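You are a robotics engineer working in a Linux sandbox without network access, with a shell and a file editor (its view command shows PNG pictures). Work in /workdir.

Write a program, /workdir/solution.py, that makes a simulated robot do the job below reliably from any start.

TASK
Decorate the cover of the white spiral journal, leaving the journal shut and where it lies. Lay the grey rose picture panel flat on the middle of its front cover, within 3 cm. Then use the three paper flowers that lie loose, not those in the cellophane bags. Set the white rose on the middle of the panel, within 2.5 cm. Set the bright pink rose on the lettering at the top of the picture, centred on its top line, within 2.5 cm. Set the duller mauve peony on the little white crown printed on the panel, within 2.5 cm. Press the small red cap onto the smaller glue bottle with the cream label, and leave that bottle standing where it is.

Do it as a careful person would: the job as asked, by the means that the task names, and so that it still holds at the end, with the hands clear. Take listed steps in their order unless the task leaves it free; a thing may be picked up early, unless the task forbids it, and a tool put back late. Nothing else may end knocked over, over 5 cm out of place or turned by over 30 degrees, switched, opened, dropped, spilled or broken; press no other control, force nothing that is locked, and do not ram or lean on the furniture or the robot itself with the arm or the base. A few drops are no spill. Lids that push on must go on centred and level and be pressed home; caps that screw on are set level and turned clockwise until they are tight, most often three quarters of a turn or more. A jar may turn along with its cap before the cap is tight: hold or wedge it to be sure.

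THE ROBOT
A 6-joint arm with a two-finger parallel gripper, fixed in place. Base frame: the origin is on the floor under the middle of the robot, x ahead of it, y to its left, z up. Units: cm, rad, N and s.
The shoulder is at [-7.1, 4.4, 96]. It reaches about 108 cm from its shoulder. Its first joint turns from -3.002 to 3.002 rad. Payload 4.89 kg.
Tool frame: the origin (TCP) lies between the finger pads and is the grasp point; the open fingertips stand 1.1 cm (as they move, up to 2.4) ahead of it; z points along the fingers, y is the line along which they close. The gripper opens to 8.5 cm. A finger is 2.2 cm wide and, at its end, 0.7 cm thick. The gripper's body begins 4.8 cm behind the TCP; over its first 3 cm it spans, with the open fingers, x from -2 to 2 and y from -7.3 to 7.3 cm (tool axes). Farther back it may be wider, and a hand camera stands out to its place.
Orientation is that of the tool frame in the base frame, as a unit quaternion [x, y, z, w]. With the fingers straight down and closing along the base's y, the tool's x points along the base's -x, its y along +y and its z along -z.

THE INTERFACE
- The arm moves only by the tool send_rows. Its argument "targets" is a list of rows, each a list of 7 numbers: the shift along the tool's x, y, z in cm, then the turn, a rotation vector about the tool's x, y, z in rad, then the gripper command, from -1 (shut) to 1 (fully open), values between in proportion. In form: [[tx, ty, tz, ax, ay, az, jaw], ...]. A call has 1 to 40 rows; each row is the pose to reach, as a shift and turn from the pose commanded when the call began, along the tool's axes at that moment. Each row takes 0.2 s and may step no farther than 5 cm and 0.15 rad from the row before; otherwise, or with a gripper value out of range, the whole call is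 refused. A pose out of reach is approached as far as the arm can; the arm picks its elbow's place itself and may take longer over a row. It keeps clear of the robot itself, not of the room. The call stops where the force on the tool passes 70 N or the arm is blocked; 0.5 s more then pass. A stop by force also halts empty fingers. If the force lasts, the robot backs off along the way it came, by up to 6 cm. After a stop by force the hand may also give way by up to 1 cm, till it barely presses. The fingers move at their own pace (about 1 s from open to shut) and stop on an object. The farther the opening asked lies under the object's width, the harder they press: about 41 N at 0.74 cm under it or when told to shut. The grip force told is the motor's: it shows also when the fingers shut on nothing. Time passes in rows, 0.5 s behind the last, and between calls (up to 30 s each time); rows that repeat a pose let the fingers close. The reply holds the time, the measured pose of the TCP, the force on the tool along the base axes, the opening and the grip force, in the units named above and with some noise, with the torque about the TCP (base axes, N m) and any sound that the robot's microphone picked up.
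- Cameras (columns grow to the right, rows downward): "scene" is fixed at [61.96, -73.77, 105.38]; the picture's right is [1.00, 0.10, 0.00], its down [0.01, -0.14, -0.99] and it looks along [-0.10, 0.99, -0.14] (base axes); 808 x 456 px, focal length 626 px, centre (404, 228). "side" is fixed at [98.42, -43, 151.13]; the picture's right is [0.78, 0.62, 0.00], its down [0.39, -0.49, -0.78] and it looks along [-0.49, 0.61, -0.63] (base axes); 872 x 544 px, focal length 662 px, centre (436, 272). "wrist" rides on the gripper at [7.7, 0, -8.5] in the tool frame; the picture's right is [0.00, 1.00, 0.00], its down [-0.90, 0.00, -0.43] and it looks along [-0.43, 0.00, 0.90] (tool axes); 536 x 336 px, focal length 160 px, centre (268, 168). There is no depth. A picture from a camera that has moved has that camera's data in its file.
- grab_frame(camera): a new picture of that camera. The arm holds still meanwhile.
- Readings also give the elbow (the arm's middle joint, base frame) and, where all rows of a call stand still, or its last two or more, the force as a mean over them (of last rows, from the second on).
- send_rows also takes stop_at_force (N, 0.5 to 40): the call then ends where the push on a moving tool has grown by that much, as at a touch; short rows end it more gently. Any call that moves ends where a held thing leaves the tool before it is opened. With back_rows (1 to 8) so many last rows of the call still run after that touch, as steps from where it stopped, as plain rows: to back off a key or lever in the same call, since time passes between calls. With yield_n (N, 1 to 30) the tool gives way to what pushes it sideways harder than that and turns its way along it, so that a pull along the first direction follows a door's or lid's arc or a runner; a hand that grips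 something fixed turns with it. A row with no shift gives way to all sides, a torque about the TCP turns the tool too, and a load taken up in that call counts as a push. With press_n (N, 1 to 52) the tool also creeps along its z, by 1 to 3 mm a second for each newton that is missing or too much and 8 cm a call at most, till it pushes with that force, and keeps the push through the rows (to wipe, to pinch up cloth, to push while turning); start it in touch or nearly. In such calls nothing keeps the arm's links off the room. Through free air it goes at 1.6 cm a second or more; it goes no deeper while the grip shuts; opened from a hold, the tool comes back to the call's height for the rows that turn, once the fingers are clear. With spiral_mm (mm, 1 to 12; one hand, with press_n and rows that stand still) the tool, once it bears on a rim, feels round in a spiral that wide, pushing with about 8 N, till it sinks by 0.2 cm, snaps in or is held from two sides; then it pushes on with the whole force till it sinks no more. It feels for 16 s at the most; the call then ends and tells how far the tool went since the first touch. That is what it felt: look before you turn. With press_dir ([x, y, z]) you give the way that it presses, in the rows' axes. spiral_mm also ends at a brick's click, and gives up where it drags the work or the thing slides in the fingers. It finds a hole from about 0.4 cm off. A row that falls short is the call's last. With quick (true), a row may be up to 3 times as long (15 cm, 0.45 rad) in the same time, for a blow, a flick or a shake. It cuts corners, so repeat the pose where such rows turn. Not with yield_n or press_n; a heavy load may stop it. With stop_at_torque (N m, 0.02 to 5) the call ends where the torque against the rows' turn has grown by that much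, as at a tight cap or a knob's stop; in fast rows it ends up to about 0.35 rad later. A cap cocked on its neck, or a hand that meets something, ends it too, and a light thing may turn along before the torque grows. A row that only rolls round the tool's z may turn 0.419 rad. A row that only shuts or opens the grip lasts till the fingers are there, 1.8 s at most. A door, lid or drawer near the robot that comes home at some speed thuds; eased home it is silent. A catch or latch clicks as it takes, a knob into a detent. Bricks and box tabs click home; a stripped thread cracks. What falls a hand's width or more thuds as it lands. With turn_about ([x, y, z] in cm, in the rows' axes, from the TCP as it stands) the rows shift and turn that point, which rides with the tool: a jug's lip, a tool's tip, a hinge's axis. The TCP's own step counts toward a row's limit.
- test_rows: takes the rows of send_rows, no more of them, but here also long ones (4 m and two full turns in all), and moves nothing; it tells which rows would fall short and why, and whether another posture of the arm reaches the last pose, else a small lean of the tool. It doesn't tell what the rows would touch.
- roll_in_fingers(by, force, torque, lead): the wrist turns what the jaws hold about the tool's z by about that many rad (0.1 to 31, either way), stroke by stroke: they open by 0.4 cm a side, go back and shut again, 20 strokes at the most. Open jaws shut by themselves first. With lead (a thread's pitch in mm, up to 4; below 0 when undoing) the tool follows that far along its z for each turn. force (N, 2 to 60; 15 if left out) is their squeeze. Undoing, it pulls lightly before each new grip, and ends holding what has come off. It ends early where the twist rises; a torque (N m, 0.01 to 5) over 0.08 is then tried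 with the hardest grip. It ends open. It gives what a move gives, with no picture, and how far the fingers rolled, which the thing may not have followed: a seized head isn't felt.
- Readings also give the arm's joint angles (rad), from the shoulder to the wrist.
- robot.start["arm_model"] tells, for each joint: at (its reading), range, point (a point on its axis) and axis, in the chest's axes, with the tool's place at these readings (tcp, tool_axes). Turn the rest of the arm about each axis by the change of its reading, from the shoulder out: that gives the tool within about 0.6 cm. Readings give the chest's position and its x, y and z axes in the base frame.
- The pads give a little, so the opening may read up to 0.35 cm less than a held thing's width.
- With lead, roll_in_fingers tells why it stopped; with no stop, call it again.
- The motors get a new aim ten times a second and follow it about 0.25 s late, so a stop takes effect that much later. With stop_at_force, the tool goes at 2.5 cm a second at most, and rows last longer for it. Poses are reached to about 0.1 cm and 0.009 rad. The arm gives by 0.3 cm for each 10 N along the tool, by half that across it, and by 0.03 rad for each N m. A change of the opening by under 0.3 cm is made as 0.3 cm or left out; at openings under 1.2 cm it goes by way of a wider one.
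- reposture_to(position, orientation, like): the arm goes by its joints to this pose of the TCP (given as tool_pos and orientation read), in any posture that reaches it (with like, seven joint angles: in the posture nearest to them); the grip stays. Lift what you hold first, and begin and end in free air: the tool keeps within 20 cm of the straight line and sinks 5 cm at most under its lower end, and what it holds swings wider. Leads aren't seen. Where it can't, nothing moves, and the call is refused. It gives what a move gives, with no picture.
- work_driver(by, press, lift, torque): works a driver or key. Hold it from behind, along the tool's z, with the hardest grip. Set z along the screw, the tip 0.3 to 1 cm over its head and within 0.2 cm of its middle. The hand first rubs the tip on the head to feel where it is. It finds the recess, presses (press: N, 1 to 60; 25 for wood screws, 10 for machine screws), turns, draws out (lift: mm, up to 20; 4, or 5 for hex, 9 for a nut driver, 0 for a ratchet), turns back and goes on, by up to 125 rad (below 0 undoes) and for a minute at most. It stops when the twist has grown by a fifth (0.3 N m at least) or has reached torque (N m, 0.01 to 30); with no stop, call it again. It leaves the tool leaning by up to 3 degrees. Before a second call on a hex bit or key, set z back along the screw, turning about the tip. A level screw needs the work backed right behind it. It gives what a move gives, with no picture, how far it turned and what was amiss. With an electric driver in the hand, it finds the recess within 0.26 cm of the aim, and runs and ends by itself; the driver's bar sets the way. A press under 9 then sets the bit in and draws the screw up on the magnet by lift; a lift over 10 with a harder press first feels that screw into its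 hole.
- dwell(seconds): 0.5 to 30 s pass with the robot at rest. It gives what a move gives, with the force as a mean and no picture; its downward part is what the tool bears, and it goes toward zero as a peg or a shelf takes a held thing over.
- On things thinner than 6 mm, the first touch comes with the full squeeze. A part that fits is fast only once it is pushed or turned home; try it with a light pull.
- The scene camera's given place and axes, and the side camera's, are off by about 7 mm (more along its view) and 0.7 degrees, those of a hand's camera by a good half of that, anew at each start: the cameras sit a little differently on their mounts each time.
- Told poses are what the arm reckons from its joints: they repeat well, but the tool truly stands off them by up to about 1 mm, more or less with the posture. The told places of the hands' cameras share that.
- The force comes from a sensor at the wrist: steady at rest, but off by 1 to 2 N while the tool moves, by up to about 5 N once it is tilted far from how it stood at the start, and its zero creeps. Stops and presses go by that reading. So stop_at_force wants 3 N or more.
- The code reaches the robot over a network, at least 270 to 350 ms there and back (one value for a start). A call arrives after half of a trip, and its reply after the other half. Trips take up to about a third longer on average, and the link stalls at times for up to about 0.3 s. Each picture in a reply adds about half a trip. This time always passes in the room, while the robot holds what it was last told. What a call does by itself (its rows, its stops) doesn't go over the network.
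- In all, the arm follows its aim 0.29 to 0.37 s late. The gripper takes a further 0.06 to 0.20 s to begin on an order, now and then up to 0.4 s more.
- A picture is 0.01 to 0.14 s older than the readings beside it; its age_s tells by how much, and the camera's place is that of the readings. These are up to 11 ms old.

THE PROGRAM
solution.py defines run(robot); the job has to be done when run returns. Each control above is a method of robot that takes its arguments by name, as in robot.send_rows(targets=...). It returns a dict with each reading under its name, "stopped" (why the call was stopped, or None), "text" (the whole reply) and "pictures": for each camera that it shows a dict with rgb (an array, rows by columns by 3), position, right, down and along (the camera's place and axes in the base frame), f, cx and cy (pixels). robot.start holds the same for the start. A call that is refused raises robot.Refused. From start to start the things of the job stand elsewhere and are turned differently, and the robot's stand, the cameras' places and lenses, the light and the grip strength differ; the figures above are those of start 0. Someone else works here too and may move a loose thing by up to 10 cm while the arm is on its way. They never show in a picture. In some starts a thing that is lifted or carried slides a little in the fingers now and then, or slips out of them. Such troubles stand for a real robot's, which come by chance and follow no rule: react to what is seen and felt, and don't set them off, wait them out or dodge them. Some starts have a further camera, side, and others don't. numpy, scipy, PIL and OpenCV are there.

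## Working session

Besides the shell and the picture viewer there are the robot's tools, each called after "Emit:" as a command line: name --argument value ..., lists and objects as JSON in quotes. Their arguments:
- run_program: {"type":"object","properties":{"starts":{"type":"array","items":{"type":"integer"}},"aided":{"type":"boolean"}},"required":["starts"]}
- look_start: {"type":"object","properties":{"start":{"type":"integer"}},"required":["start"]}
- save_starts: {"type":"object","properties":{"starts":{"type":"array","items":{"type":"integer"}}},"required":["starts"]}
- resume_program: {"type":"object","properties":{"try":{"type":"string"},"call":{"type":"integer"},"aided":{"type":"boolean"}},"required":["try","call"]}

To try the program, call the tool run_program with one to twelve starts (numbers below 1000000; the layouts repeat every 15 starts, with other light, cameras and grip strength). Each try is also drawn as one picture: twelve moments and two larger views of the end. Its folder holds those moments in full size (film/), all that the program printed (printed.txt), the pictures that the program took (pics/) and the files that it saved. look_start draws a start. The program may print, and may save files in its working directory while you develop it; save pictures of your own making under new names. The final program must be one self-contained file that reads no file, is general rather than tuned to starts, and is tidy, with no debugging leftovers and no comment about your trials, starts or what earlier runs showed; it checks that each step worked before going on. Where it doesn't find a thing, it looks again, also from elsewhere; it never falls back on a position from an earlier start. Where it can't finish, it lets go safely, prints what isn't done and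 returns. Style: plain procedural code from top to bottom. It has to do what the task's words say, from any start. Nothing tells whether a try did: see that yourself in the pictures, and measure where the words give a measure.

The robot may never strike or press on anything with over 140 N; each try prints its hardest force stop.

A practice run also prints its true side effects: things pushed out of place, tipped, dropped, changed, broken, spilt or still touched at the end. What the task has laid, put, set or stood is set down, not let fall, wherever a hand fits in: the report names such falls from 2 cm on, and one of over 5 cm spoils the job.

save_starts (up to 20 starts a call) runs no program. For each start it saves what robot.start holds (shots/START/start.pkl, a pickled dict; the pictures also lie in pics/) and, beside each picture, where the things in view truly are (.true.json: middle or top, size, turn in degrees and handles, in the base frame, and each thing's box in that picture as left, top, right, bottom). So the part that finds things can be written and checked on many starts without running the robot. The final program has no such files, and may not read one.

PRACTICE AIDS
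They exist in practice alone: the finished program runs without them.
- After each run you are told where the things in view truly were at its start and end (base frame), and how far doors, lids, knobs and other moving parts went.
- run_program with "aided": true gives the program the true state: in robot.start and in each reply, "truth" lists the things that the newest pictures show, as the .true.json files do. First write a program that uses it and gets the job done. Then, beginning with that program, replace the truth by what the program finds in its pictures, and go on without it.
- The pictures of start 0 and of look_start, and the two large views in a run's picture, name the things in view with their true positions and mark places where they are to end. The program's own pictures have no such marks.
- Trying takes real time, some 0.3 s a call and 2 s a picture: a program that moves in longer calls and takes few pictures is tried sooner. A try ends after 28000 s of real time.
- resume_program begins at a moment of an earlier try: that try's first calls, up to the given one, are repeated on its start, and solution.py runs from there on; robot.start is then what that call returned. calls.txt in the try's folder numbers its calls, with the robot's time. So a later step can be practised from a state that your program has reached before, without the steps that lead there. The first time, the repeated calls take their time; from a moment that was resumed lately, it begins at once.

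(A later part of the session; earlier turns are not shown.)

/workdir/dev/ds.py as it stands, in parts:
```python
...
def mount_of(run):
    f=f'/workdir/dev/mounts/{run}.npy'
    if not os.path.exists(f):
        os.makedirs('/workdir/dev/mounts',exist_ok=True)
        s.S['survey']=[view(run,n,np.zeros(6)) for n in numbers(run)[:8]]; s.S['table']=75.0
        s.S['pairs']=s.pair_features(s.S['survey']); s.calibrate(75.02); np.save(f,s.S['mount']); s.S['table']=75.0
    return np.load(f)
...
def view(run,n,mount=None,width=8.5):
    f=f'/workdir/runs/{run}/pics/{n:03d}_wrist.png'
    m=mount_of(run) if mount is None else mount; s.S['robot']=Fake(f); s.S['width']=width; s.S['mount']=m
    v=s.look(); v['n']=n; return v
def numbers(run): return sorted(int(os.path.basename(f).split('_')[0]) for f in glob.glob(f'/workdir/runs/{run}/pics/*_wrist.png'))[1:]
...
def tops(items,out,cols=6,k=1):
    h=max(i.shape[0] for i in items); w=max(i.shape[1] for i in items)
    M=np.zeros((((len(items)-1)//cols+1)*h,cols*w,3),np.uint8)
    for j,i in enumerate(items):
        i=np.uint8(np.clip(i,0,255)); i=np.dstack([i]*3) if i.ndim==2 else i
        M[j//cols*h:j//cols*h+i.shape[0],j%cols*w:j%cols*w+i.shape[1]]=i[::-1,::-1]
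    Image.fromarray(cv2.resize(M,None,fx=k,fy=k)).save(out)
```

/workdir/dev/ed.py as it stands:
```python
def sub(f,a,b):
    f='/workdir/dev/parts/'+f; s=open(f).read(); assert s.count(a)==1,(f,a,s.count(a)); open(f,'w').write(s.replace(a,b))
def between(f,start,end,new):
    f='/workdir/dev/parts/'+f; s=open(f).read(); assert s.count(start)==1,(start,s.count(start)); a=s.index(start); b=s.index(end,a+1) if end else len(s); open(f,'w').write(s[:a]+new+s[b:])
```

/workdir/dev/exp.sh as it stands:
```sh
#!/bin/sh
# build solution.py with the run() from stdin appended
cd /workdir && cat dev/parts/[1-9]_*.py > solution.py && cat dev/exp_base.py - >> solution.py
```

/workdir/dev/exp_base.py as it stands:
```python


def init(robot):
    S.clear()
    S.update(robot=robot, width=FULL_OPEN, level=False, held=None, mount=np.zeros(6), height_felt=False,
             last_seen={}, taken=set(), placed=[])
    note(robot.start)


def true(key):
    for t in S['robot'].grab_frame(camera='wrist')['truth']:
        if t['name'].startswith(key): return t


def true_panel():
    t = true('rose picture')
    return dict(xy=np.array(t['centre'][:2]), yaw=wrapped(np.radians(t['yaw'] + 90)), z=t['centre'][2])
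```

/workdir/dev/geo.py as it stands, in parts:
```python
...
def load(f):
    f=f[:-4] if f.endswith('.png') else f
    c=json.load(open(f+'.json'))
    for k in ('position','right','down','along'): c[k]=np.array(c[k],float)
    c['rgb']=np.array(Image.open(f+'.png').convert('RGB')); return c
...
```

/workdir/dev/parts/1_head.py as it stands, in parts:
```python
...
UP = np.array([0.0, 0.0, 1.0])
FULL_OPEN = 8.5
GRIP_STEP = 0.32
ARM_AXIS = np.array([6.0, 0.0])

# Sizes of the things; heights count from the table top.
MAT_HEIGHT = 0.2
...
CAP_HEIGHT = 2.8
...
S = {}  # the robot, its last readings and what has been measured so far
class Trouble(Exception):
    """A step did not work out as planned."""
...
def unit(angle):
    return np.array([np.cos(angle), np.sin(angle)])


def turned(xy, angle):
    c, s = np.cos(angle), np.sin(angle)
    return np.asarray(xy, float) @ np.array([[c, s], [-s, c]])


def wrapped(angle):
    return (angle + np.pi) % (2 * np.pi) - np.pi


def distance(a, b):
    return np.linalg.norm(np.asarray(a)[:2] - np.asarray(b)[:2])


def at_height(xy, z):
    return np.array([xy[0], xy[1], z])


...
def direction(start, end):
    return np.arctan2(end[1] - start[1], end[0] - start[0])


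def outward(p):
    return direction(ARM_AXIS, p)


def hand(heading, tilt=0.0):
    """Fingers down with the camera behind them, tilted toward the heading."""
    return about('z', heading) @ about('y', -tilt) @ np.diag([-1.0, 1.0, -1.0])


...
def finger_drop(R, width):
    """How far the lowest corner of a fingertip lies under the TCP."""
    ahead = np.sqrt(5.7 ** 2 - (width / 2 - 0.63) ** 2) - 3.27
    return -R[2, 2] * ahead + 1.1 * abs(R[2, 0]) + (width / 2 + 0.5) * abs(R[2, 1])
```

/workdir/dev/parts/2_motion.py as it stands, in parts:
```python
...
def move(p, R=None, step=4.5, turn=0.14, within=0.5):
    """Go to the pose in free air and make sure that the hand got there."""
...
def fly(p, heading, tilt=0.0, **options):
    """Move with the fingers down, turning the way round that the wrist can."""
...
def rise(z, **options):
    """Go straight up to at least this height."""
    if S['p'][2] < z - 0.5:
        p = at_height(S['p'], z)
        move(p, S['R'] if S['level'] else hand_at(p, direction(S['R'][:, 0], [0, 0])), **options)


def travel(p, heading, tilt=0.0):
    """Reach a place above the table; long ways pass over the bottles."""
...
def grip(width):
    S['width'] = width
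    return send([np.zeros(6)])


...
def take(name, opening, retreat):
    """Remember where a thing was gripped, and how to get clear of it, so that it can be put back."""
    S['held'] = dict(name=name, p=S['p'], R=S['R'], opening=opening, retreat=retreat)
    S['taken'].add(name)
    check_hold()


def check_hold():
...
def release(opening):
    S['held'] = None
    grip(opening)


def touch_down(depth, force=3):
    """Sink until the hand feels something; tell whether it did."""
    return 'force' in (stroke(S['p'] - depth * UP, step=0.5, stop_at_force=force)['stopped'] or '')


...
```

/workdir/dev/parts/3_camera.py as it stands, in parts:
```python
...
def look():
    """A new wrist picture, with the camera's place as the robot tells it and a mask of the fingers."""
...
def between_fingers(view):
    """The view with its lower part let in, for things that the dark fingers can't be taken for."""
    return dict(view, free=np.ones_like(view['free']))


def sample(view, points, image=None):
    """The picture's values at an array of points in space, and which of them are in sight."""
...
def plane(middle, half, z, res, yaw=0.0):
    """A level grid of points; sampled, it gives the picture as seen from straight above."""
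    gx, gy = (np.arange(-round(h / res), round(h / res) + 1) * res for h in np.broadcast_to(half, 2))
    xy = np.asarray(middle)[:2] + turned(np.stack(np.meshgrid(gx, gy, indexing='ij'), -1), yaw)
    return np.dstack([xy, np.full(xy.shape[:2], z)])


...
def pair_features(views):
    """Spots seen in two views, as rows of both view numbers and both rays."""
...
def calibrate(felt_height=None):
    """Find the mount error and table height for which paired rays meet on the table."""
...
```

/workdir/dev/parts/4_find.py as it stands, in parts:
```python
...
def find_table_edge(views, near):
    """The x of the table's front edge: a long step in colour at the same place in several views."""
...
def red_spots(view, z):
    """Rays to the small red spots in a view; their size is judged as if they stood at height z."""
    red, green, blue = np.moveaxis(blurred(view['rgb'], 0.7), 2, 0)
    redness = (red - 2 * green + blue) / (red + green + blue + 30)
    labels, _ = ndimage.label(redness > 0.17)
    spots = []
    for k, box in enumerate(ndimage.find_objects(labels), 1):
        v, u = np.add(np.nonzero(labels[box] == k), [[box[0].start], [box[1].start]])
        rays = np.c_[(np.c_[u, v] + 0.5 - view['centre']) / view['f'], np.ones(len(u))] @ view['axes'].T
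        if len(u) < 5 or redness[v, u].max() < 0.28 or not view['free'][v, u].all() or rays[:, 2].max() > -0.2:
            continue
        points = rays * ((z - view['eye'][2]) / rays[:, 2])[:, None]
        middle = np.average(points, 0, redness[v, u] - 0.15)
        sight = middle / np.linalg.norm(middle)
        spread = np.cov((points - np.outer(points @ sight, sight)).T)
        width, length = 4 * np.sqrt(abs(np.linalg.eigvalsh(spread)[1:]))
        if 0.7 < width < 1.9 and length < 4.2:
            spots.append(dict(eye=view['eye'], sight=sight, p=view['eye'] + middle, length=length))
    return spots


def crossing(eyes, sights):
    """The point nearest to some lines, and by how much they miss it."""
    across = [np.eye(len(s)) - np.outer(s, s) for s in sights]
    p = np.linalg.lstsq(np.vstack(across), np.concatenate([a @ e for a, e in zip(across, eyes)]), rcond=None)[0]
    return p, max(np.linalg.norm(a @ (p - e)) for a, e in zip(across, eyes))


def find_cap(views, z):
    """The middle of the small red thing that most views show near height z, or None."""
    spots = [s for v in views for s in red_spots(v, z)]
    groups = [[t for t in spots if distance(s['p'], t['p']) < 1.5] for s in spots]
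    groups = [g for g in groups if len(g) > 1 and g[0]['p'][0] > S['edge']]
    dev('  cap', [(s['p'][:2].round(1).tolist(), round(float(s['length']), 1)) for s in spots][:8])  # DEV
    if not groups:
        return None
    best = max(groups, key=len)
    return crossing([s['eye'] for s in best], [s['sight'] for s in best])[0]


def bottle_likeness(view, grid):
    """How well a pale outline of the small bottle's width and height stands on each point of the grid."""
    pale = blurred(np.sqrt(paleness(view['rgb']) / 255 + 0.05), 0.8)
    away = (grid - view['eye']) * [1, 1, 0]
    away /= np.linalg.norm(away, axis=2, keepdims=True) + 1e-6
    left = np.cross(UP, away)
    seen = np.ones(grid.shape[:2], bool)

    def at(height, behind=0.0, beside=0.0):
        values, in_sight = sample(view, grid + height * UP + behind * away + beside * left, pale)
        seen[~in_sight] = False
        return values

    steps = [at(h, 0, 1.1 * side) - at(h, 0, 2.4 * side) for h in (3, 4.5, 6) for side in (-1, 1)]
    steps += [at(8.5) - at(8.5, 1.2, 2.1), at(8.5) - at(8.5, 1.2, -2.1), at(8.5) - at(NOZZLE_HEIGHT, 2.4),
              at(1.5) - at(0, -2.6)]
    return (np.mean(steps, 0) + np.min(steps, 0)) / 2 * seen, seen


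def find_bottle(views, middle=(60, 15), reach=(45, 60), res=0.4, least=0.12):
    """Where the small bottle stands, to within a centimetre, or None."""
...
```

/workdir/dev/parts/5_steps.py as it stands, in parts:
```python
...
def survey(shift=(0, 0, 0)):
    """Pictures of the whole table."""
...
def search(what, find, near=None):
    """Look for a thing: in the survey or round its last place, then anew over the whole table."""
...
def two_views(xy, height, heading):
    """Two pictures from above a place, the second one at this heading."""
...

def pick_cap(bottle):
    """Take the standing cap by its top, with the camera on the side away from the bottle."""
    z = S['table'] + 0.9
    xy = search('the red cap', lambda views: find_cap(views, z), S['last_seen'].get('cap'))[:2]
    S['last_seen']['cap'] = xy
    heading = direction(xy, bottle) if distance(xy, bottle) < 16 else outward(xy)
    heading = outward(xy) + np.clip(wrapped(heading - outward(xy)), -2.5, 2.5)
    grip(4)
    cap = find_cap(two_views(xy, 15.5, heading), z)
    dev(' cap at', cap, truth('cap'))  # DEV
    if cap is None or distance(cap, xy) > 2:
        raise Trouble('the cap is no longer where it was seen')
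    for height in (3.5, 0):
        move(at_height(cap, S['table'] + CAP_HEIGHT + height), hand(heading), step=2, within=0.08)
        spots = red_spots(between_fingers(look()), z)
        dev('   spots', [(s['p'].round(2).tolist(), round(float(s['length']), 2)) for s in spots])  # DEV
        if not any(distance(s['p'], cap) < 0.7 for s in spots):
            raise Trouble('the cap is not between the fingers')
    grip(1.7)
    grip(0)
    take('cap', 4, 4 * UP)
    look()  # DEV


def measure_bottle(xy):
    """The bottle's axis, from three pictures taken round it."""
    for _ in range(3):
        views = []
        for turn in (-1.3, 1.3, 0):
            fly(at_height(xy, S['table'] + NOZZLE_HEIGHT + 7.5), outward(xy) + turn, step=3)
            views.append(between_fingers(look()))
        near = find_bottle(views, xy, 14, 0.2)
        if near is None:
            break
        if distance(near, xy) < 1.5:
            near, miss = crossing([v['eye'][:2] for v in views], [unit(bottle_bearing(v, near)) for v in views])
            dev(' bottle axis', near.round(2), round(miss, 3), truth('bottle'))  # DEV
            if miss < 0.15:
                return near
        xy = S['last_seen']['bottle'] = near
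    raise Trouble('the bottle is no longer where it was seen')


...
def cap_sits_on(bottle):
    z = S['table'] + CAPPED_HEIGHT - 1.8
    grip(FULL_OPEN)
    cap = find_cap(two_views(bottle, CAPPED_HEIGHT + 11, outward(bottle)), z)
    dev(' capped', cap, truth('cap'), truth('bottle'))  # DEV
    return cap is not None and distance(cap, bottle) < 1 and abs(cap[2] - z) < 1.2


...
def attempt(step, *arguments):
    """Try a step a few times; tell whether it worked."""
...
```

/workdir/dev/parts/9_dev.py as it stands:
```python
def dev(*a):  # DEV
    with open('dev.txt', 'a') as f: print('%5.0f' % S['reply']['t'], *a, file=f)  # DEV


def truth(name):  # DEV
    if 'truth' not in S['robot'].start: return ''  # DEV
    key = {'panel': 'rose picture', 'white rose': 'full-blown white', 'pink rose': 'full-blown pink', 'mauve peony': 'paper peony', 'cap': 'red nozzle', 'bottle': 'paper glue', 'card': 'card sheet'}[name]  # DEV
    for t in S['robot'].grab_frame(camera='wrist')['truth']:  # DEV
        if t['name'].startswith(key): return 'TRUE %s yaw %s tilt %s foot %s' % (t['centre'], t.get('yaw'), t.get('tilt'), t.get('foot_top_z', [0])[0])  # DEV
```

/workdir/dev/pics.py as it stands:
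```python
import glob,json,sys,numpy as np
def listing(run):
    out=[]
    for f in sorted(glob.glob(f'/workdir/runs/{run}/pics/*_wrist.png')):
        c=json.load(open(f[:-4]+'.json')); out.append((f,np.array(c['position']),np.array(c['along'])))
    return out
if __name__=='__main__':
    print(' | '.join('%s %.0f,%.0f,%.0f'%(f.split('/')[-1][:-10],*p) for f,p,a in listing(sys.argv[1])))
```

Emit:
run_program --starts '[2]' --aided true

```text
start 2: the program ran to its end; ended at 26 s after 15 calls; force stops 0; side effects: none; picture: runs/035_start2/film.png
truly, at the start (base frame, cm): rose picture panel middle [28.0, 51.2, 75.1], turned -90.0 degrees; front of the white journal top [91.0, 21.2, 77.0], turned -90.0 degrees; full-blown white paper rose middle [77.9, 37.5, 76.0], turned -90.0 degrees; full-blown pink paper rose middle [78.7, 40.8, 76.0], turned -90.0 degrees; back of the picture panel, along its top edge top [33.4, 51.2, 75.0], turned 90.0 degrees; paper peony middle [54.1, 40.5, 76.0], turned -90.0 degrees; lower right corner of the picture panel top [24.4, 48.4, 75.1], turned -90.0 degrees; paper glue bottle middle [30.9, -14.9, 80.6], turned -172.0 degrees; white card offcut middle [52.5, 58.0, 75.0], its own corners [[52.2, 63.0, 75.0], [51.5, 53.1, 75.0], [52.9, 53.0, 75.0], [53.6, 62.9, 75.0]], 100% lying open
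truly, at the end (base frame, cm): rose picture panel middle [28.0, 51.2, 75.1], turned -90.0 degrees; front of the white journal top [91.0, 21.2, 77.0], turned -90.0 degrees; full-blown white paper rose middle [77.9, 37.5, 76.0], turned -90.0 degrees; full-blown pink paper rose middle [78.7, 40.8, 76.0], turned -90.0 degrees; back of the picture panel, along its top edge top [33.4, 51.2, 75.0], turned 90.0 degrees; paper peony middle [54.1, 40.5, 76.0], turned -90.0 degrees; lower right corner of the picture panel top [24.4, 48.4, 75.1], turned -90.0 degrees; paper glue bottle middle [30.9, -14.9, 80.6], turned -172.0 degrees; red nozzle cap middle [52.9, 3.6, 75.6], turned -14.0 degrees; ivory paper rosebud middle [65.6, -2.6, 75.7], turned -12.0 degrees; small pale pink paper rose middle [66.6, -5.1, 75.9], turned 89.0 degrees; small pale pink paper rose middle [67.8, -2.2, 75.9], turned -120.0 degrees; small pale pink paper rose middle [69.6, -1.2, 76.4], turned 119.0 degrees; pale pink paper rosebud middle [68.9, -4.2, 75.8], turned 155.0 degrees; small pale pink paper rose middle [70.0, -6.2, 75.9], turned 96.0 degrees; medium pale pink paper rose middle [71.0, -3.4, 76.0], turned -117.0 degrees
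0 ([44.0, -5.0, 76.4], 0)
[50.03  9.03 93.88]  None
1 ([52.9, 3.6, 75.6], 96)
```

```bash
cd /workdir/dev; grep -h -A1 -B1 " cap at" ../runs/034_start*/dev.txt | grep "cap \[" | cut -c1-120; sh exp.sh <<'E'
def run(robot):
    init(robot); S['table']=75.0; S['width']=4
    print(true('red nozzle'))
    xy=np.array([52.9,3.6])
    for h in (-1.4,0,1.4):
        travel(at_height(xy,90.5),h); v=look(); print([(s['p'].round(2),round(s['length'],2)) for s in red_spots(v,75.6)])
    for h in (-1.4,0,1.4):
        travel(at_height(xy+7.7*unit(h),90.5),h); v=look(); print([(s['p'].round(2),round(s['length'],2)) for s in red_spots(v,75.6)])
    travel(at_height(xy,82),0); look()
    travel(at_height(xy+7.7*unit(0),82),0); look()
E
```

```text
  704   cap [([49.0, -5.3], 1.7), ([48.9, -5.1], 1.8), ([56.9, -56.7], 1.1)]
  405   cap [([43.9, -5.2], 1.7), ([43.8, -4.9], 1.8), ([51.8, -57.0], 1.9)]
  401   cap [([49.0, -0.2], 1.8), ([48.8, -0.0], 1.7)]
  544   cap [([49.0, -5.1], 1.7), ([48.8, -4.9], 1.8)]
  582   cap [([43.9, -4.9], 1.9), ([43.9, -5.0], 1.9)]
  403   cap [([48.9, -5.1], 1.7), ([49.1, -5.1], 1.8)]
```

Emit:
resume_program --try "035_start2" --call 15 --aided true

```text
start 2: the program ran to its end; ended at 72 s after 29 calls; force stops 0; side effects: none; picture: runs/036_start2/film.png
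truly, at the start (base frame, cm): rose picture panel middle [28.0, 51.2, 75.1], turned -90.0 degrees; front of the white journal top [91.0, 21.2, 77.0], turned -90.0 degrees; full-blown white paper rose middle [77.9, 37.5, 76.0], turned -90.0 degrees; full-blown pink paper rose middle [78.7, 40.8, 76.0], turned -90.0 degrees; back of the picture panel, along its top edge top [33.4, 51.2, 75.0], turned 90.0 degrees; paper peony middle [54.1, 40.5, 76.0], turned -90.0 degrees; lower right corner of the picture panel top [24.4, 48.4, 75.1], turned -90.0 degrees; paper glue bottle middle [30.9, -14.9, 80.6], turned -172.0 degrees; white card offcut middle [52.5, 58.0, 75.0], its own corners [[52.2, 63.0, 75.0], [51.5, 53.1, 75.0], [52.9, 53.0, 75.0], [53.6, 62.9, 75.0]], 100% lying open
truly, at the end (base frame, cm): rose picture panel middle [28.0, 51.2, 75.1], turned -90.0 degrees; front of the white journal top [91.0, 21.2, 77.0], turned -90.0 degrees; full-blown white paper rose middle [77.9, 37.5, 76.0], turned -90.0 degrees; full-blown pink paper rose middle [78.7, 40.8, 76.0], turned -90.0 degrees; back of the picture panel, along its top edge top [33.4, 51.2, 75.0], turned 90.0 degrees; paper peony middle [54.1, 40.5, 76.0], turned -90.0 degrees; lower right corner of the picture panel top [24.4, 48.4, 75.1], turned -90.0 degrees; paper glue bottle middle [30.9, -14.9, 80.6], turned -172.0 degrees; red nozzle cap middle [52.9, 3.6, 75.6], turned -14.0 degrees; ivory paper rosebud middle [65.6, -2.6, 75.7], turned -12.0 degrees; small pale pink paper rose middle [67.8, -2.2, 75.9], turned -120.0 degrees; small pale pink paper rose middle [69.6, -1.2, 76.4], turned 119.0 degrees; small pale pink paper rose middle [66.6, -5.1, 75.9], turned 89.0 degrees; small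 ivory paper rose middle [71.3, -0.4, 75.8], turned 30.0 degrees; pale pink paper rosebud middle [68.9, -4.2, 75.8], turned 155.0 degrees; medium pale pink paper rose middle [71.0, -3.4, 76.0], turned -117.0 degrees
{'name': 'red nozzle cap', 'centre': [52.9, 3.6, 75.6], 'size': [1.2, 1.4, 2.8], 'yaw': -14.0, 'tilt': 96, 'foot_top_z': [74.6, 76.7]}
[(array([52.53,  3.45, 75.6 ]), np.float64(3.58))]
[(array([52.56,  3.14, 75.6 ]), np.float64(3.23))]
[(array([52.98,  3.22, 75.6 ]), np.float64(3.35))]
[(array([52.61,  3.32, 75.6 ]), np.float64(3.45))]
[(array([52.86,  3.19, 75.6 ]), np.float64(3.45))]
[(array([53.03,  3.44, 75.6 ]), np.float64(3.36))]
```

```bash
cd /workdir/dev; cat > t11.py <<'E'
from ds import *
run='036_start2'; N=numbers(run); print(N)
s.S.update(table=75.0)
ims=[];reds=[]
for n in N:
    v=view(run,n,mount_of('034_start2'),4)
    im=s.sample(v,s.plane([52.9,3.6],2.6,75.6,0.05))[0]
    r,g,b=np.moveaxis(np.float32(im),2,0)
    ims.append(im); reds.append(np.dstack([(r-2*g+b)/(r+g+b+30)*500]*3))
tops(ims+reds,'../view/m.png',cols=len(N),k=1.3)
E
python3 t11.py
```

```text
[21, 25, 28, 30, 37, 42, 47, 52, 57]
```

View /workdir/view/m.png

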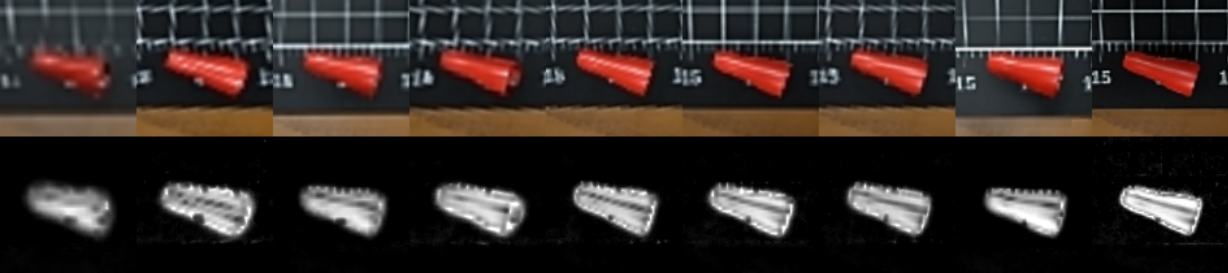

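```bash
cd /workdir; python3 - <<'E'
import pickle,numpy as np
s=pickle.load(open('shots/2/start.pkl','rb'))
m=s['arm_model']
print(m if not isinstance(m,dict) else {k:v for k,v in m.items()})
E
ls view; cat dev/map.py | head -20
```

```text
{'at': [1.09153, 0.1316, 0.0, 1.76662, 1.89892, 1.57097, 1.09153], 'range': [[-2.96706, 2.96706], [-1.65806, 1.95477], [0.0, 0.0], [0.03491, 2.86234], [-1.15192, 4.76475], [-2.96706, 2.96706], [-3.05433, 3.05433]], 'point': [[6.0, 0.0, 0.0], [-6.25, 6.36, 0.0], [-6.25, 6.36, 0.0], [7.95, 5.27, 42.13], [25.06, 38.21, 29.52], [13.79, 44.06, 29.52], [18.41, 52.94, 19.53]], 'axis': [[0.0, 0.0, 1.0], [-0.8874, 0.4611, 0.0], [0.0, 0.0, 0.0], [-0.8874, 0.4611, 0.0], [0.8874, -0.4611, 0.0], [-0.4611, -0.8874, -0.0007], [0.0005, 0.0006, -1.0]], 'slides': [False, False, False, False, False, False, False], 'tcp': [18.42, 52.95, 5.33], 'tool_axes': [[-1.0, 0.0, -0.0005], [0.0, 1.0, 0.0006], [0.0005, 0.0006, -1.0]]}
a.png
b.png
m.png
m_near.png
m_roses.png
s2.png
scene_0.png
scene_1.png
scene_2.png
scene_3.png
side_0.png
side_1.png
side_2.png
side_3.png
wrist_0.png
wrist_1.png
wrist_2.png
wrist_3.png
from ds import *
def mosaic(run,V=None):
    T=setup(run); V=V or survey(run); g=s.plane((65,25),(45,50),75.1,0.1)
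    num=0;den=1e-9
    for v in V:
        im,seen=s.sample(v,g); w=seen*((v['eye'][2]-75)/np.linalg.norm(g-v['eye'],axis=2)**2)**8*1e12
        num=num+im*w[...,None]; den=den+w
    im=np.ascontiguousarray(np.uint8(255*(np.clip(num/den[...,None],0,255)/255)**0.8)[::-1,::-1])
    for x in range(20,111,10): cv2.line(im,(0,(110-x)*10),(12,(110-x)*10),(0,255,255)); cv2.putText(im,str(x),(14,(110-x)*10+4),0,0.45,(0,255,255))
    for y in range(-20,76,10): cv2.line(im,((75-y)*10,0),((75-y)*10,12),(0,255,255)); cv2.putText(im,str(y),((75-y)*10-8,26),0,0.45,(0,255,255))
    return im
if __name__=='__main__': Image.fromarray(mosaic(sys.argv[1])).save('../view/a.png')
```

View /workdir/start0/pics/000_side.png

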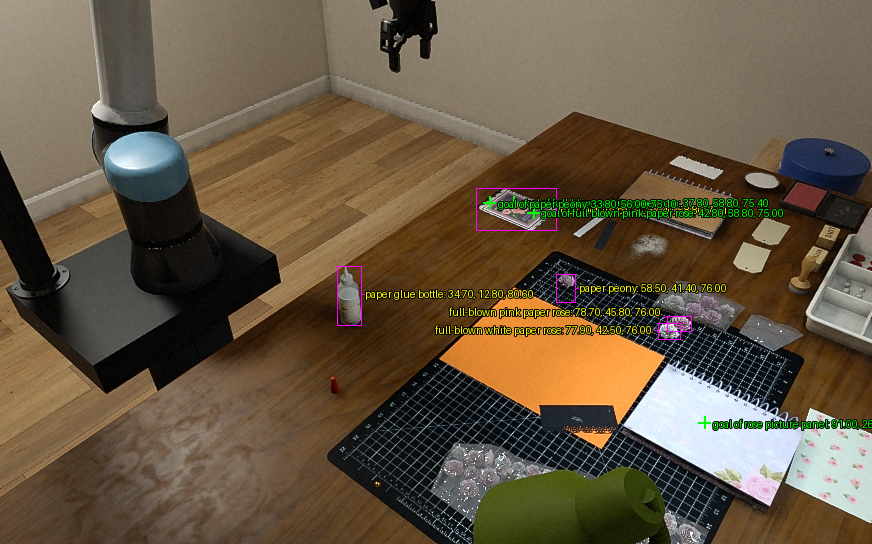

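```bash
cd /workdir/dev && python3 - <<'E'
from ed import *
sub('4_find.py',"""        if 0.7 < width < 1.9 and length < 4.2:
            spots.append(dict(eye=view['eye'], sight=sight, p=view['eye'] + middle, length=length))
    return spots
""","""        if 0.7 < width < 1.9 and length < 4.4:
            spots.append(dict(eye=view['eye'], sight=sight, p=view['eye'] + middle, length=length,
                              wide_end=wide_end(points[:, :2])))
    return spots


def wide_end(points):
    \"\"\"A vector along a tapered patch of points toward its wide end; the clearer the taper, the longer it is.\"\"\"
    points = points - points.mean(0)
    along, across = np.linalg.svd(points, full_matrices=False)[2]
    return along * np.mean((points @ along) * (points @ across) ** 2)
""")
between('4_find.py',"def find_cap(","def bottle_likeness",'''def find_cap(views, z):
    """The small red thing that most views show near height z, or None.

    From steeply above it looks long only if it lies on its side; its heading then points to its open end.
    """
    spots = [s for v in views for s in red_spots(v, z)]
    groups = [[t for t in spots if distance(s['p'], t['p']) < 1.5] for s in spots]
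    groups = [g for g in groups if len(g) > 1 and g[0]['p'][0] > S['edge']]
    dev('  cap', [(s['p'][:2].round(1).tolist(), round(float(s['length']), 1), (s['wide_end'] * 100).round(1).tolist()) for s in spots][:8])  # DEV
    if not groups:
        return None
    best = max(groups, key=lambda group: sum(-s['sight'][2] for s in group))
    p = crossing([s['eye'] for s in best], [s['sight'] for s in best])[0]
    return dict(xy=p[:2], z=p[2], lying=np.mean([s['length'] for s in best]) > 2.55,
                heading=direction([0, 0], sum(s['wide_end'] for s in best)))


''')
between('5_steps.py',"def pick_cap(","def measure_bottle",'''def heading_for_cap(xy, bottle):
    """A heading that keeps the camera on the side away from the bottle."""
    heading = direction(xy, bottle) if distance(xy, bottle) < 16 else outward(xy)
    return outward(xy) + np.clip(wrapped(heading - outward(xy)), -WRIST_ROLL, WRIST_ROLL)


def cap_from_above(bottle):
    """Find the cap on the table and look at it from close by."""
    z = S['table'] + 0.9
    xy = S['last_seen']['cap'] = search('the red cap', lambda views: find_cap(views, z), S['last_seen'].get('cap'))['xy']
    grip(4)
    cap = find_cap(two_views(xy, 15.5, heading_for_cap(xy, bottle)), z)
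    dev(' cap at', cap, truth('cap'))  # DEV
    if cap is None or distance(cap['xy'], xy) > 2:
        raise Trouble('the cap is no longer where it was seen')
    return cap


def check_cap_between_fingers(xy):
    spots = red_spots(between_fingers(look()), S['table'] + 0.9)
    dev('   spots', [(s['p'].round(2).tolist(), round(float(s['length']), 2)) for s in spots])  # DEV
    if not any(distance(s['p'], xy) < 0.7 for s in spots):
        raise Trouble('the cap is not between the fingers')


def rearrange_cap(cap, bottle):
    """Take a cap that has fallen over, or hard by the bottle, to a bare place and put it down there.

    If there is room to grip it from its closed end, a quarter turn of the hand stands it up.
    """
    xy, heading, tilt = cap['xy'], cap['heading'], np.radians(20)
    ahead, aside = turned(bottle - xy, -heading)
    upend = cap['lying'] and abs(wrapped(heading - outward(xy))) < WRIST_ROLL and (abs(ahead + 7) > 11 or abs(aside) > 8.5)
    if not cap['lying']:
        heading = heading_for_cap(xy, bottle)
    elif not upend:
        square = [h for h in heading + np.arange(4) * np.pi / 2 if abs(wrapped(h - outward(xy))) < WRIST_ROLL]
        heading = min(square, key=lambda h: abs(wrapped(h - direction(xy, bottle))))
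    R = hand(heading, tilt)
    p = at_height(xy - unit(heading), S['table']) - R @ FINGER_CORNER
    travel(at_height(p, S['table'] + 15.5), heading, tilt)
    move(p + 3 * UP, R, step=2, within=0.1)
    check_cap_between_fingers(xy)
    touch_down(3.3)
    move(S['p'] + 0.2 * UP)
    dev(' low', S['p'], p.round(2), upend, truth('cap'))  # DEV
    grip(0)
    take('cap', 4, -4 * R[:, 2])
    place = np.array([S['edge'] + 10, min(-38, bottle[1] - 20)])
    heading, tilt = outward(place) - 0.75 * np.pi, tilt - upend * np.pi / 2
    rise(S['table'] + 15.5, step=2)
    fly(at_height(place, S['p'][2]), heading, step=2)
    R = hand(heading, tilt)
    move(S['p'], R)
    check_hold()
    move(at_height(place, S['table'] + 0.8 + finger_drop(R, 1.3)), R, step=2)
    check_hold()
    touch_down(1.5)
    dev(' set', S['p'], S['reply']['contact_force'], truth('cap'))  # DEV
    move(S['p'] + 0.2 * UP)
    release(4)
    move(S['p'] - 5 * R[:, 2], step=1.5)
    dev(' left', truth('cap'))  # DEV


def pick_cap(bottle):
    """Take the standing cap by its top."""
    cap = cap_from_above(bottle)
    for _ in range(3):
        if cap['lying'] or distance(cap['xy'], bottle) < 5:
            rearrange_cap(cap, bottle)
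            cap = cap_from_above(bottle)
    if cap['lying']:
        raise Trouble('the cap lies on its side')
    for height in (3.5, 0):
        p = at_height(cap['xy'], S['table'] + CAP_HEIGHT + height)
        move(p, hand(heading_for_cap(cap['xy'], bottle)), step=2, within=0.08)
        check_cap_between_fingers(cap['xy'])
    grip(1.7)
    grip(0)
    take('cap', 4, 4 * UP)
    look()  # DEV


''')
sub('5_steps.py',"return cap is not None and distance(cap, bottle) < 1 and abs(cap[2] - z) < 1.2","return cap is not None and distance(cap['xy'], bottle) < 1 and abs(cap['z'] - z) < 1.2")
sub('5_steps.py',"outward(xy) + turn, step=3)\n            views.append(between","outward(xy) + turn, step=1.5)\n            views.append(between")
sub('1_head.py',"GRIP_STEP = 0.32\n","GRIP_STEP = 0.32\nFINGER_CORNER = np.array([1.1, 0.0, 2.4])\nWRIST_ROLL = 2.5\n")
E
cat >> exp_base.py <<'E'


def cap_setup(robot):
    init(robot); grip(FULL_OPEN)
    S['survey'] = survey(); S['table'] = 75.0; S['pairs'] = pair_features(S['survey']); calibrate(75.0)
    S['edge'] = find_table_edge(S['survey'], (50, 50)); S['bottle'] = find_bottle(S['survey'])

E
sh exp.sh <<'E'
def run(robot):
    cap_setup(robot)
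    print(attempt(cap_bottle))
E
```

```text
(no output)
```

Emit:
resume_program --try "035_start2" --call 15 --aided true

```text
start 2: the program ran to its end; ended at 487 s after 282 calls; force stops 4, the hardest at 94 N; side effects: paper glue/cap is still touched; picture: runs/037_start2/film.png
truly, at the start (base frame, cm): rose picture panel middle [28.0, 51.2, 75.1], turned -90.0 degrees; front of the white journal top [91.0, 21.2, 77.0], turned -90.0 degrees; full-blown white paper rose middle [77.9, 37.5, 76.0], turned -90.0 degrees; full-blown pink paper rose middle [78.7, 40.8, 76.0], turned -90.0 degrees; back of the picture panel, along its top edge top [33.4, 51.2, 75.0], turned 90.0 degrees; paper peony middle [54.1, 40.5, 76.0], turned -90.0 degrees; lower right corner of the picture panel top [24.4, 48.4, 75.1], turned -90.0 degrees; paper glue bottle middle [30.9, -14.9, 80.6], turned -172.0 degrees; white card offcut middle [52.5, 58.0, 75.0], its own corners [[52.2, 63.0, 75.0], [51.5, 53.1, 75.0], [52.9, 53.0, 75.0], [53.6, 62.9, 75.0]], 100% lying open
truly, at the end (base frame, cm): rose picture panel middle [28.0, 51.2, 75.1], turned -90.0 degrees; front of the white journal top [91.0, 21.2, 77.0], turned -90.0 degrees; full-blown white paper rose middle [77.9, 37.5, 76.0], turned -90.0 degrees; full-blown pink paper rose middle [78.7, 40.8, 76.0], turned -90.0 degrees; back of the picture panel, along its top edge top [33.4, 51.2, 75.0], turned 90.0 degrees; paper peony middle [54.1, 40.5, 76.0], turned -90.0 degrees; lower right corner of the picture panel top [24.4, 48.4, 75.1], turned -90.0 degrees; paper glue bottle middle [30.9, -14.9, 80.6], turned -172.0 degrees; red nozzle cap middle [34.6, -34.6, 75.5], turned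 166.0 degrees; bone folder middle [54.5, -43.3, 75.2], turned 82.0 degrees; eraser middle [65.0, -43.5, 75.6], turned -70.0 degrees; tacky glue bottle middle [67.0, -28.0, 81.5], turned 85.0 degrees
truly, parts that move: white journal cover turns from 0 (shut) to 180 (open) degrees: -0 at the start, -0 to -0 on the way, -0 at the end; first chipboard page of the white journal turns from 0 (shut) to 180 (open) degrees: -0 at the start, -0 to -0 on the way, -0 at the end; second chipboard page of the white journal turns from 0 (shut) to 180 (open) degrees: -0 at the start, -0 to -0 on the way, -0 at the end; third chipboard page of the white journal turns from 0 (shut) to 180 (open) degrees: -0 at the start, -0 to -0 on the way, -0 at the end; fourth chipboard page of the white journal turns from 0 (shut) to 180 (open) degrees: -0 at the start, -0 to -0 on the way, -0 at the end; fifth chipboard page of the white journal turns from 0 (shut) to 180 (open) degrees: -0 at the start, -0 to -0 on the way, -0 at the end; sixth chipboard page of the white journal turns from 0 (shut) to 180 (open) degrees: -0 at the start, -0 to -0 on the way, -0 at the end; seventh chipboard page of the white journal turns from 0 (shut) to 180 (open) degrees: -0 at the start, -0 to -0 on the way, -0 at the end
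Trouble: the cap is not in the fingers
Trouble: the cap is not in the fingers
Trouble: the cap is not in the fingers
Trouble: the cap is not in the fingers
Trouble: the cap is not in the fingers
Trouble: the cap is not in the fingers
Trouble: the cap is not in the fingers
False
```

```bash
cd /workdir/runs; cut -c1-260 037_start2/dev.txt | head -70
```

```text
   57 cal 1062 [ 0.15  0.02 -0.79] [-0.43  0.2   0.05] 75.0 0.071
   57  edge 23.10 0.48 [0.07 0.06]
   57   bottle 0.42 [ 30.8 -15. ] 2.0 next 0.20
   57   bottle 0.42 [ 30.8 -15. ] 2.0 next 0.20
   57   cap [([52.5, 3.4], 2.9, [-0.3, -0.8]), ([52.7, 3.4], 3.6, [-1.4, -5.0]), ([52.8, 3.5], 3.6, [-0.7, -3.9]), ([99.8, 76.1], 1.9, [0.5, 1.0]), ([99.8, 78.6], 1.9, [-0.2, -0.4]), ([97.2, 76.0], 1.7, [0.0, -0.1]), ([99.7, 76.1], 2.0, [-0.0, -0.1]), ([99.9, 
   72   cap [([52.8, 3.3], 3.4, [-0.9, -3.1]), ([52.6, 3.4], 3.4, [-0.9, -3.3])]
   72  cap at {'xy': array([52.7489533 ,  3.39967379]), 'z': np.float64(75.46222929878029), 'lying': np.True_, 'heading': np.float64(-1.8377724547777525)} TRUE [52.9, 3.6, 75.6] yaw -14.0 tilt 96 foot 74.6
   79    spots [([52.95, 3.69, 75.9], 3.12)]
   84  low [52.93  4.12 77.92] [52.96  4.16 77.63] True TRUE [52.9, 3.6, 75.6] yaw -14.0 tilt 96 foot 74.6
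   87    LOST cap [53.85  3.43 79.01] 0.0 21.0 TRUE [53.9, -1.0, 75.6] yaw -120.0 tilt 96 foot 74.6
   87 TROUBLE the cap is not in the fingers
  101   bottle 0.47 [ 30.8 -14.6] 2.0 next 0.09
  109   cap [([45.0, -6.9], 2.0, [-1.0, 0.5])]
  109  capped None TRUE [53.9, -1.0, 75.6] yaw -120.0 tilt 96 foot 74.6 TRUE [30.9, -14.9, 80.6] yaw -172.0 tilt 0 foot 75.0
  117   cap [([53.7, -0.7], 3.4, [-2.2, 1.1]), ([53.6, -0.9], 3.4, [-3.8, 1.8])]
  125   cap [([53.5, -1.0], 3.4, [-3.8, 1.8]), ([53.4, -0.8], 3.3, [-3.3, 1.6])]
  125  cap at {'xy': array([53.55308224, -0.82937127]), 'z': np.float64(75.36518173710493), 'lying': np.True_, 'heading': np.float64(2.6939762846852853)} TRUE [53.9, -1.0, 75.6] yaw -120.0 tilt 96 foot 74.6
  132    spots [([53.93, -0.48, 75.9], 3.37)]
  136  low [ 5.390e+01 -7.000e-02  7.794e+01] [53.89 -0.12 77.63] False TRUE [53.9, -1.0, 75.6] yaw -120.0 tilt 96 foot 74.6
  140    LOST cap [5.395e+01 6.000e-02 7.832e+01] 0.0 19.4 TRUE [54.6, -3.0, 75.6] yaw -130.0 tilt 96 foot 74.6
  140 TROUBLE the cap is not in the fingers
  154   bottle 0.47 [ 30.8 -14.6] 2.0 next 0.08
  162   cap []
  162  capped None TRUE [54.6, -3.0, 75.6] yaw -130.0 tilt 96 foot 74.6 TRUE [30.9, -14.9, 80.6] yaw -172.0 tilt 0 foot 75.0
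  170   cap [([78.2, 40.2], 1.4, [-0.4, -0.2]), ([54.4, -2.8], 3.5, [-2.5, 1.6]), ([54.3, -3.0], 3.5, [-2.5, 1.8])]
  178   cap [([54.3, -3.1], 3.5, [-3.0, 2.5]), ([54.2, -2.8], 3.4, [-3.1, 2.2])]
  178  cap at {'xy': array([54.38592927, -2.83333699]), 'z': np.float64(75.20373822184648), 'lying': np.True_, 'heading': np.float64(2.486031028860655)} TRUE [54.6, -3.0, 75.6] yaw -130.0 tilt 96 foot 74.6
  186    spots [([54.67, -2.49, 75.9], 3.36)]
  190  low [54.93 -2.17 77.87] [54.87 -2.21 77.63] False TRUE [54.6, -3.0, 75.6] yaw -130.0 tilt 96 foot 74.6
  194    hold cap [54.93 -2.17 77.9 ] 2.89 26.7 TRUE [54.4, -2.9, 75.6] yaw -129.0 tilt 96 foot 74.6
  205    hold cap [ 33.04 -38.02  90.57] 2.89 26.6 TRUE [32.2, -37.9, 88.3] yaw 168.0 tilt 96 foot 87.3
  209    hold cap [ 33.06 -37.94  78.43] 2.83 27.0 TRUE [32.2, -37.8, 76.2] yaw 168.0 tilt 96 foot 75.1
  212  set [ 33.06 -37.97  77.69] [0.6, 0.2, 0.9] TRUE [32.2, -37.8, 75.4] yaw 168.0 tilt 96 foot 74.4
  217  left TRUE [32.2, -37.8, 75.4] yaw 167.0 tilt 96 foot 74.4
  225   cap [([32.3, -37.3], 3.2, [0.5, 3.1]), ([32.1, -37.5], 3.3, [0.5, 2.8]), ([63.2, -42.8], 3.6, [0.1, -0.3])]
  232   cap [([32.1, -37.6], 3.3, [0.7, 3.3]), ([32.1, -37.3], 3.2, [0.5, 2.5])]
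  232  cap at {'xy': array([ 32.2941861 , -37.50205999]), 'z': np.float64(75.11887960379599), 'lying': np.True_, 'heading': np.float64(1.3745790346693294)} TRUE [32.2, -37.8, 75.4] yaw 167.0 tilt 96 foot 74.4
  241    spots [([32.14, -38.01, 75.9], 2.91)]
  246  low [ 32.12 -38.23  77.73] [ 32.14 -38.27  77.63] True TRUE [32.2, -37.8, 75.4] yaw 167.0 tilt 96 foot 74.4
  250    hold cap [ 32.03 -38.31  78.  ] 0.4 22.8 TRUE [32.2, -37.1, 75.4] yaw 165.0 tilt 96 foot 74.4
  252 STOP [ 32.2  -38.29  82.19] 0.0 22.0 stopped in row 3: the held thing left the tool; the commanded pose is now the measured one
  253    LOST cap [ 32.18 -38.28  82.21] 0.0 21.9 TRUE [32.7, -37.3, 75.4] yaw 164.0 tilt 96 foot 74.4
  253 TROUBLE the cap is not in the fingers
  270   bottle 0.49 [ 30.8 -14.6] 2.0 next 0.07
  279   cap [([30.5, -31.9], 2.2, [0.4, 1.1])]
  279  capped None TRUE [32.7, -37.3, 75.4] yaw 164.0 tilt 96 foot 74.4 TRUE [30.9, -14.9, 80.6] yaw -172.0 tilt 0 foot 75.0
  287   cap [([32.9, -36.9], 3.2, [0.7, 2.0]), ([32.6, -37.1], 3.1, [1.0, 2.7]), ([63.2, -42.8], 3.5, [0.0, -0.0])]
  295   cap [([32.6, -37.2], 3.3, [1.0, 2.8]), ([32.7, -36.8], 3.2, [1.2, 3.2])]
  295  cap at {'xy': array([ 32.8457221 , -37.04162597]), 'z': np.float64(75.03505047582414), 'lying': np.True_, 'heading': np.float64(1.217772066828243)} TRUE [32.7, -37.3, 75.4] yaw 164.0 tilt 96 foot 74.4
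  303    spots [([32.54, -37.53, 75.9], 2.85)]
  307  low [ 32.59 -37.9   77.71] [ 32.57 -37.78  77.63] True TRUE [32.7, -37.3, 75.4] yaw 164.0 tilt 96 foot 74.4
  311    hold cap [ 32.54 -37.97  77.98] 0.47 23.8 TRUE [32.9, -37.1, 75.4] yaw 163.0 tilt 96 foot 74.4
  313 STOP [ 32.62 -37.84  82.22] 0.0 20.5 stopped in row 3: the held thing left the tool; the commanded pose is now the measured one
  314    LOST cap [ 32.63 -37.85  82.25] 0.0 21.4 TRUE [33.0, -37.1, 75.4] yaw 157.0 tilt 96 foot 74.4
  314 TROUBLE the cap is not in the fingers
  332   bottle 0.48 [ 30.8 -14.6] 2.0 next 0.08
  340   cap [([30.7, -31.8], 2.3, [0.5, 1.1])]
  340  capped None TRUE [33.0, -37.1, 75.4] yaw 157.0 tilt 96 foot 74.4 TRUE [30.9, -14.9, 80.6] yaw -172.0 tilt 0 foot 75.0
  348   cap [([33.2, -36.7], 3.1, [1.1, 2.3]), ([63.3, -42.5], 3.5, [0.0, -0.1]), ([33.0, -36.9], 3.3, [1.4, 2.8]), ([63.1, -42.6], 3.7, [-0.4, 1.0])]
  356   cap [([32.9, -37.0], 3.2, [1.2, 2.3]), ([33.0, -36.7], 3.3, [1.3, 2.5])]
  356  cap at {'xy': array([ 33.14647412, -36.90384745]), 'z': np.float64(75.18387081918267), 'lying': np.True_, 'heading': np.float64(1.0871038387436398)} TRUE [33.0, -37.1, 75.4] yaw 157.0 tilt 96 foot 74.4
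  364    spots [([32.79, -37.45, 75.9], 2.86)]
  368  low [ 32.76 -37.57  77.72] [ 32.78 -37.6   77.63] True TRUE [33.0, -37.1, 75.4] yaw 157.0 tilt 96 foot 74.4
  372    LOST cap [ 32.68 -37.66  78.08] 0.0 17.0 TRUE [33.6, -36.4, 75.5] yaw 157.0 tilt 100 foot 74.4
  372 TROUBLE the cap is not in the fingers
  389   bottle 0.47 [ 30.8 -14.6] 2.0 next 0.07
  398   cap [([31.1, -31.3], 2.3, [0.7, 1.1])]
  398  capped None TRUE [33.6, -36.4, 75.4] yaw 152.0 tilt 96 foot 74.4 TRUE [30.9, -14.9, 80.6] yaw -172.0 tilt 0 foot 75.0
  406   cap [([33.8, -36.0], 3.2, [1.9, 3.1]), ([63.3, -42.7], 3.4, [0.1, -0.2]), ([33.6, -36.2], 3.3, [1.6, 2.8]), ([63.2, -42.7], 3.8, [-0.1, 0.3])]
  415   cap [([33.5, -36.3], 3.2, [1.2, 2.0]), ([33.6, -36.0], 3.2, [1.8, 2.9])]
```

```bash
cd /workdir/runs; sed -n '70,100p' 037_start2/dev.txt | cut -c1-200; grep -n -i -E "force|stop" 037_start2/calls.txt | head; cd ../dev; python3 pics.py 037_start2 | tr '|' '\n' | awk -F, '$3+0<90' | tr '\n' ' '
```

```text
  415   cap [([33.5, -36.3], 3.2, [1.2, 2.0]), ([33.6, -36.0], 3.2, [1.8, 2.9])]
  415  cap at {'xy': array([ 33.6909365 , -36.20436717]), 'z': np.float64(75.20500605422026), 'lying': np.True_, 'heading': np.float64(1.015835963488427)} TRUE [33.6, -36.4, 75.4] yaw 152.0 tilt 96 fo
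  421    spots [([33.35, -36.66, 75.9], 2.81)]
  426  low [ 33.25 -36.84  77.69] [ 33.28 -36.87  77.63] True TRUE [33.6, -36.4, 75.4] yaw 152.0 tilt 96 foot 74.4
  430    LOST cap [ 33.2  -36.92  78.04] 0.0 18.6 TRUE [34.2, -35.3, 75.4] yaw -120.0 tilt 96 foot 74.7
  430 TROUBLE the cap is not in the fingers
  446   bottle 0.47 [ 30.8 -14.6] 2.0 next 0.06
  455   cap [([31.5, -30.6], 2.3, [0.7, 1.1])]
  455  capped None TRUE [34.2, -35.3, 75.4] yaw -120.0 tilt 96 foot 74.7 TRUE [30.9, -14.9, 80.6] yaw -172.0 tilt 0 foot 75.0
  463   cap [([34.3, -34.9], 3.3, [1.8, 2.8]), ([63.2, -42.4], 3.3, [0.2, -0.5]), ([34.1, -35.1], 3.3, [1.7, 2.8]), ([63.2, -42.8], 3.6, [-0.0, 0.1])]
  472   cap [([34.1, -35.2], 3.3, [1.4, 2.2]), ([34.2, -34.8], 3.3, [2.2, 3.3])]
  472  cap at {'xy': array([ 34.33235442, -35.05806474]), 'z': np.float64(75.08197500209481), 'lying': np.True_, 'heading': np.float64(0.9982542028504673)} TRUE [34.2, -35.3, 75.4] yaw -120.0 tilt 96 
  478    spots [([33.88, -35.58, 75.9], 2.87)]
  483  low [ 33.85 -35.71  77.71] [ 33.91 -35.72  77.63] True TRUE [34.2, -35.3, 75.4] yaw -120.0 tilt 96 foot 74.7
  487    LOST cap [ 33.85 -35.9   78.14] 0.0 17.4 TRUE [34.6, -34.6, 75.5] yaw 166.0 tilt 97 foot 74.6
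  487 TROUBLE the cap is not in the fingers
 056 56,14,86   059 56,14,83   063 56,13,84   098 58,9,86   101 58,9,83   105 58,9,84   137 61,6,86   141 61,6,83   144 61,6,83   153 43,-40,84   155 43,-40,83   160 45,-40,88   176 30,-48,86   179 30,-48,83   182 30,-48,83   186 30,-47,89   218 29,-47,86   221 29,-47,83   224 29,-47,83   227 29,-47,89   259 28,-47,86   262 28,-47,83   266 28,-47,83   297 28,-45,86   300 28,-45,83   303 28,-45,83   334 28,-44,86   337 28,-44,83   340 28,-44,84 
```

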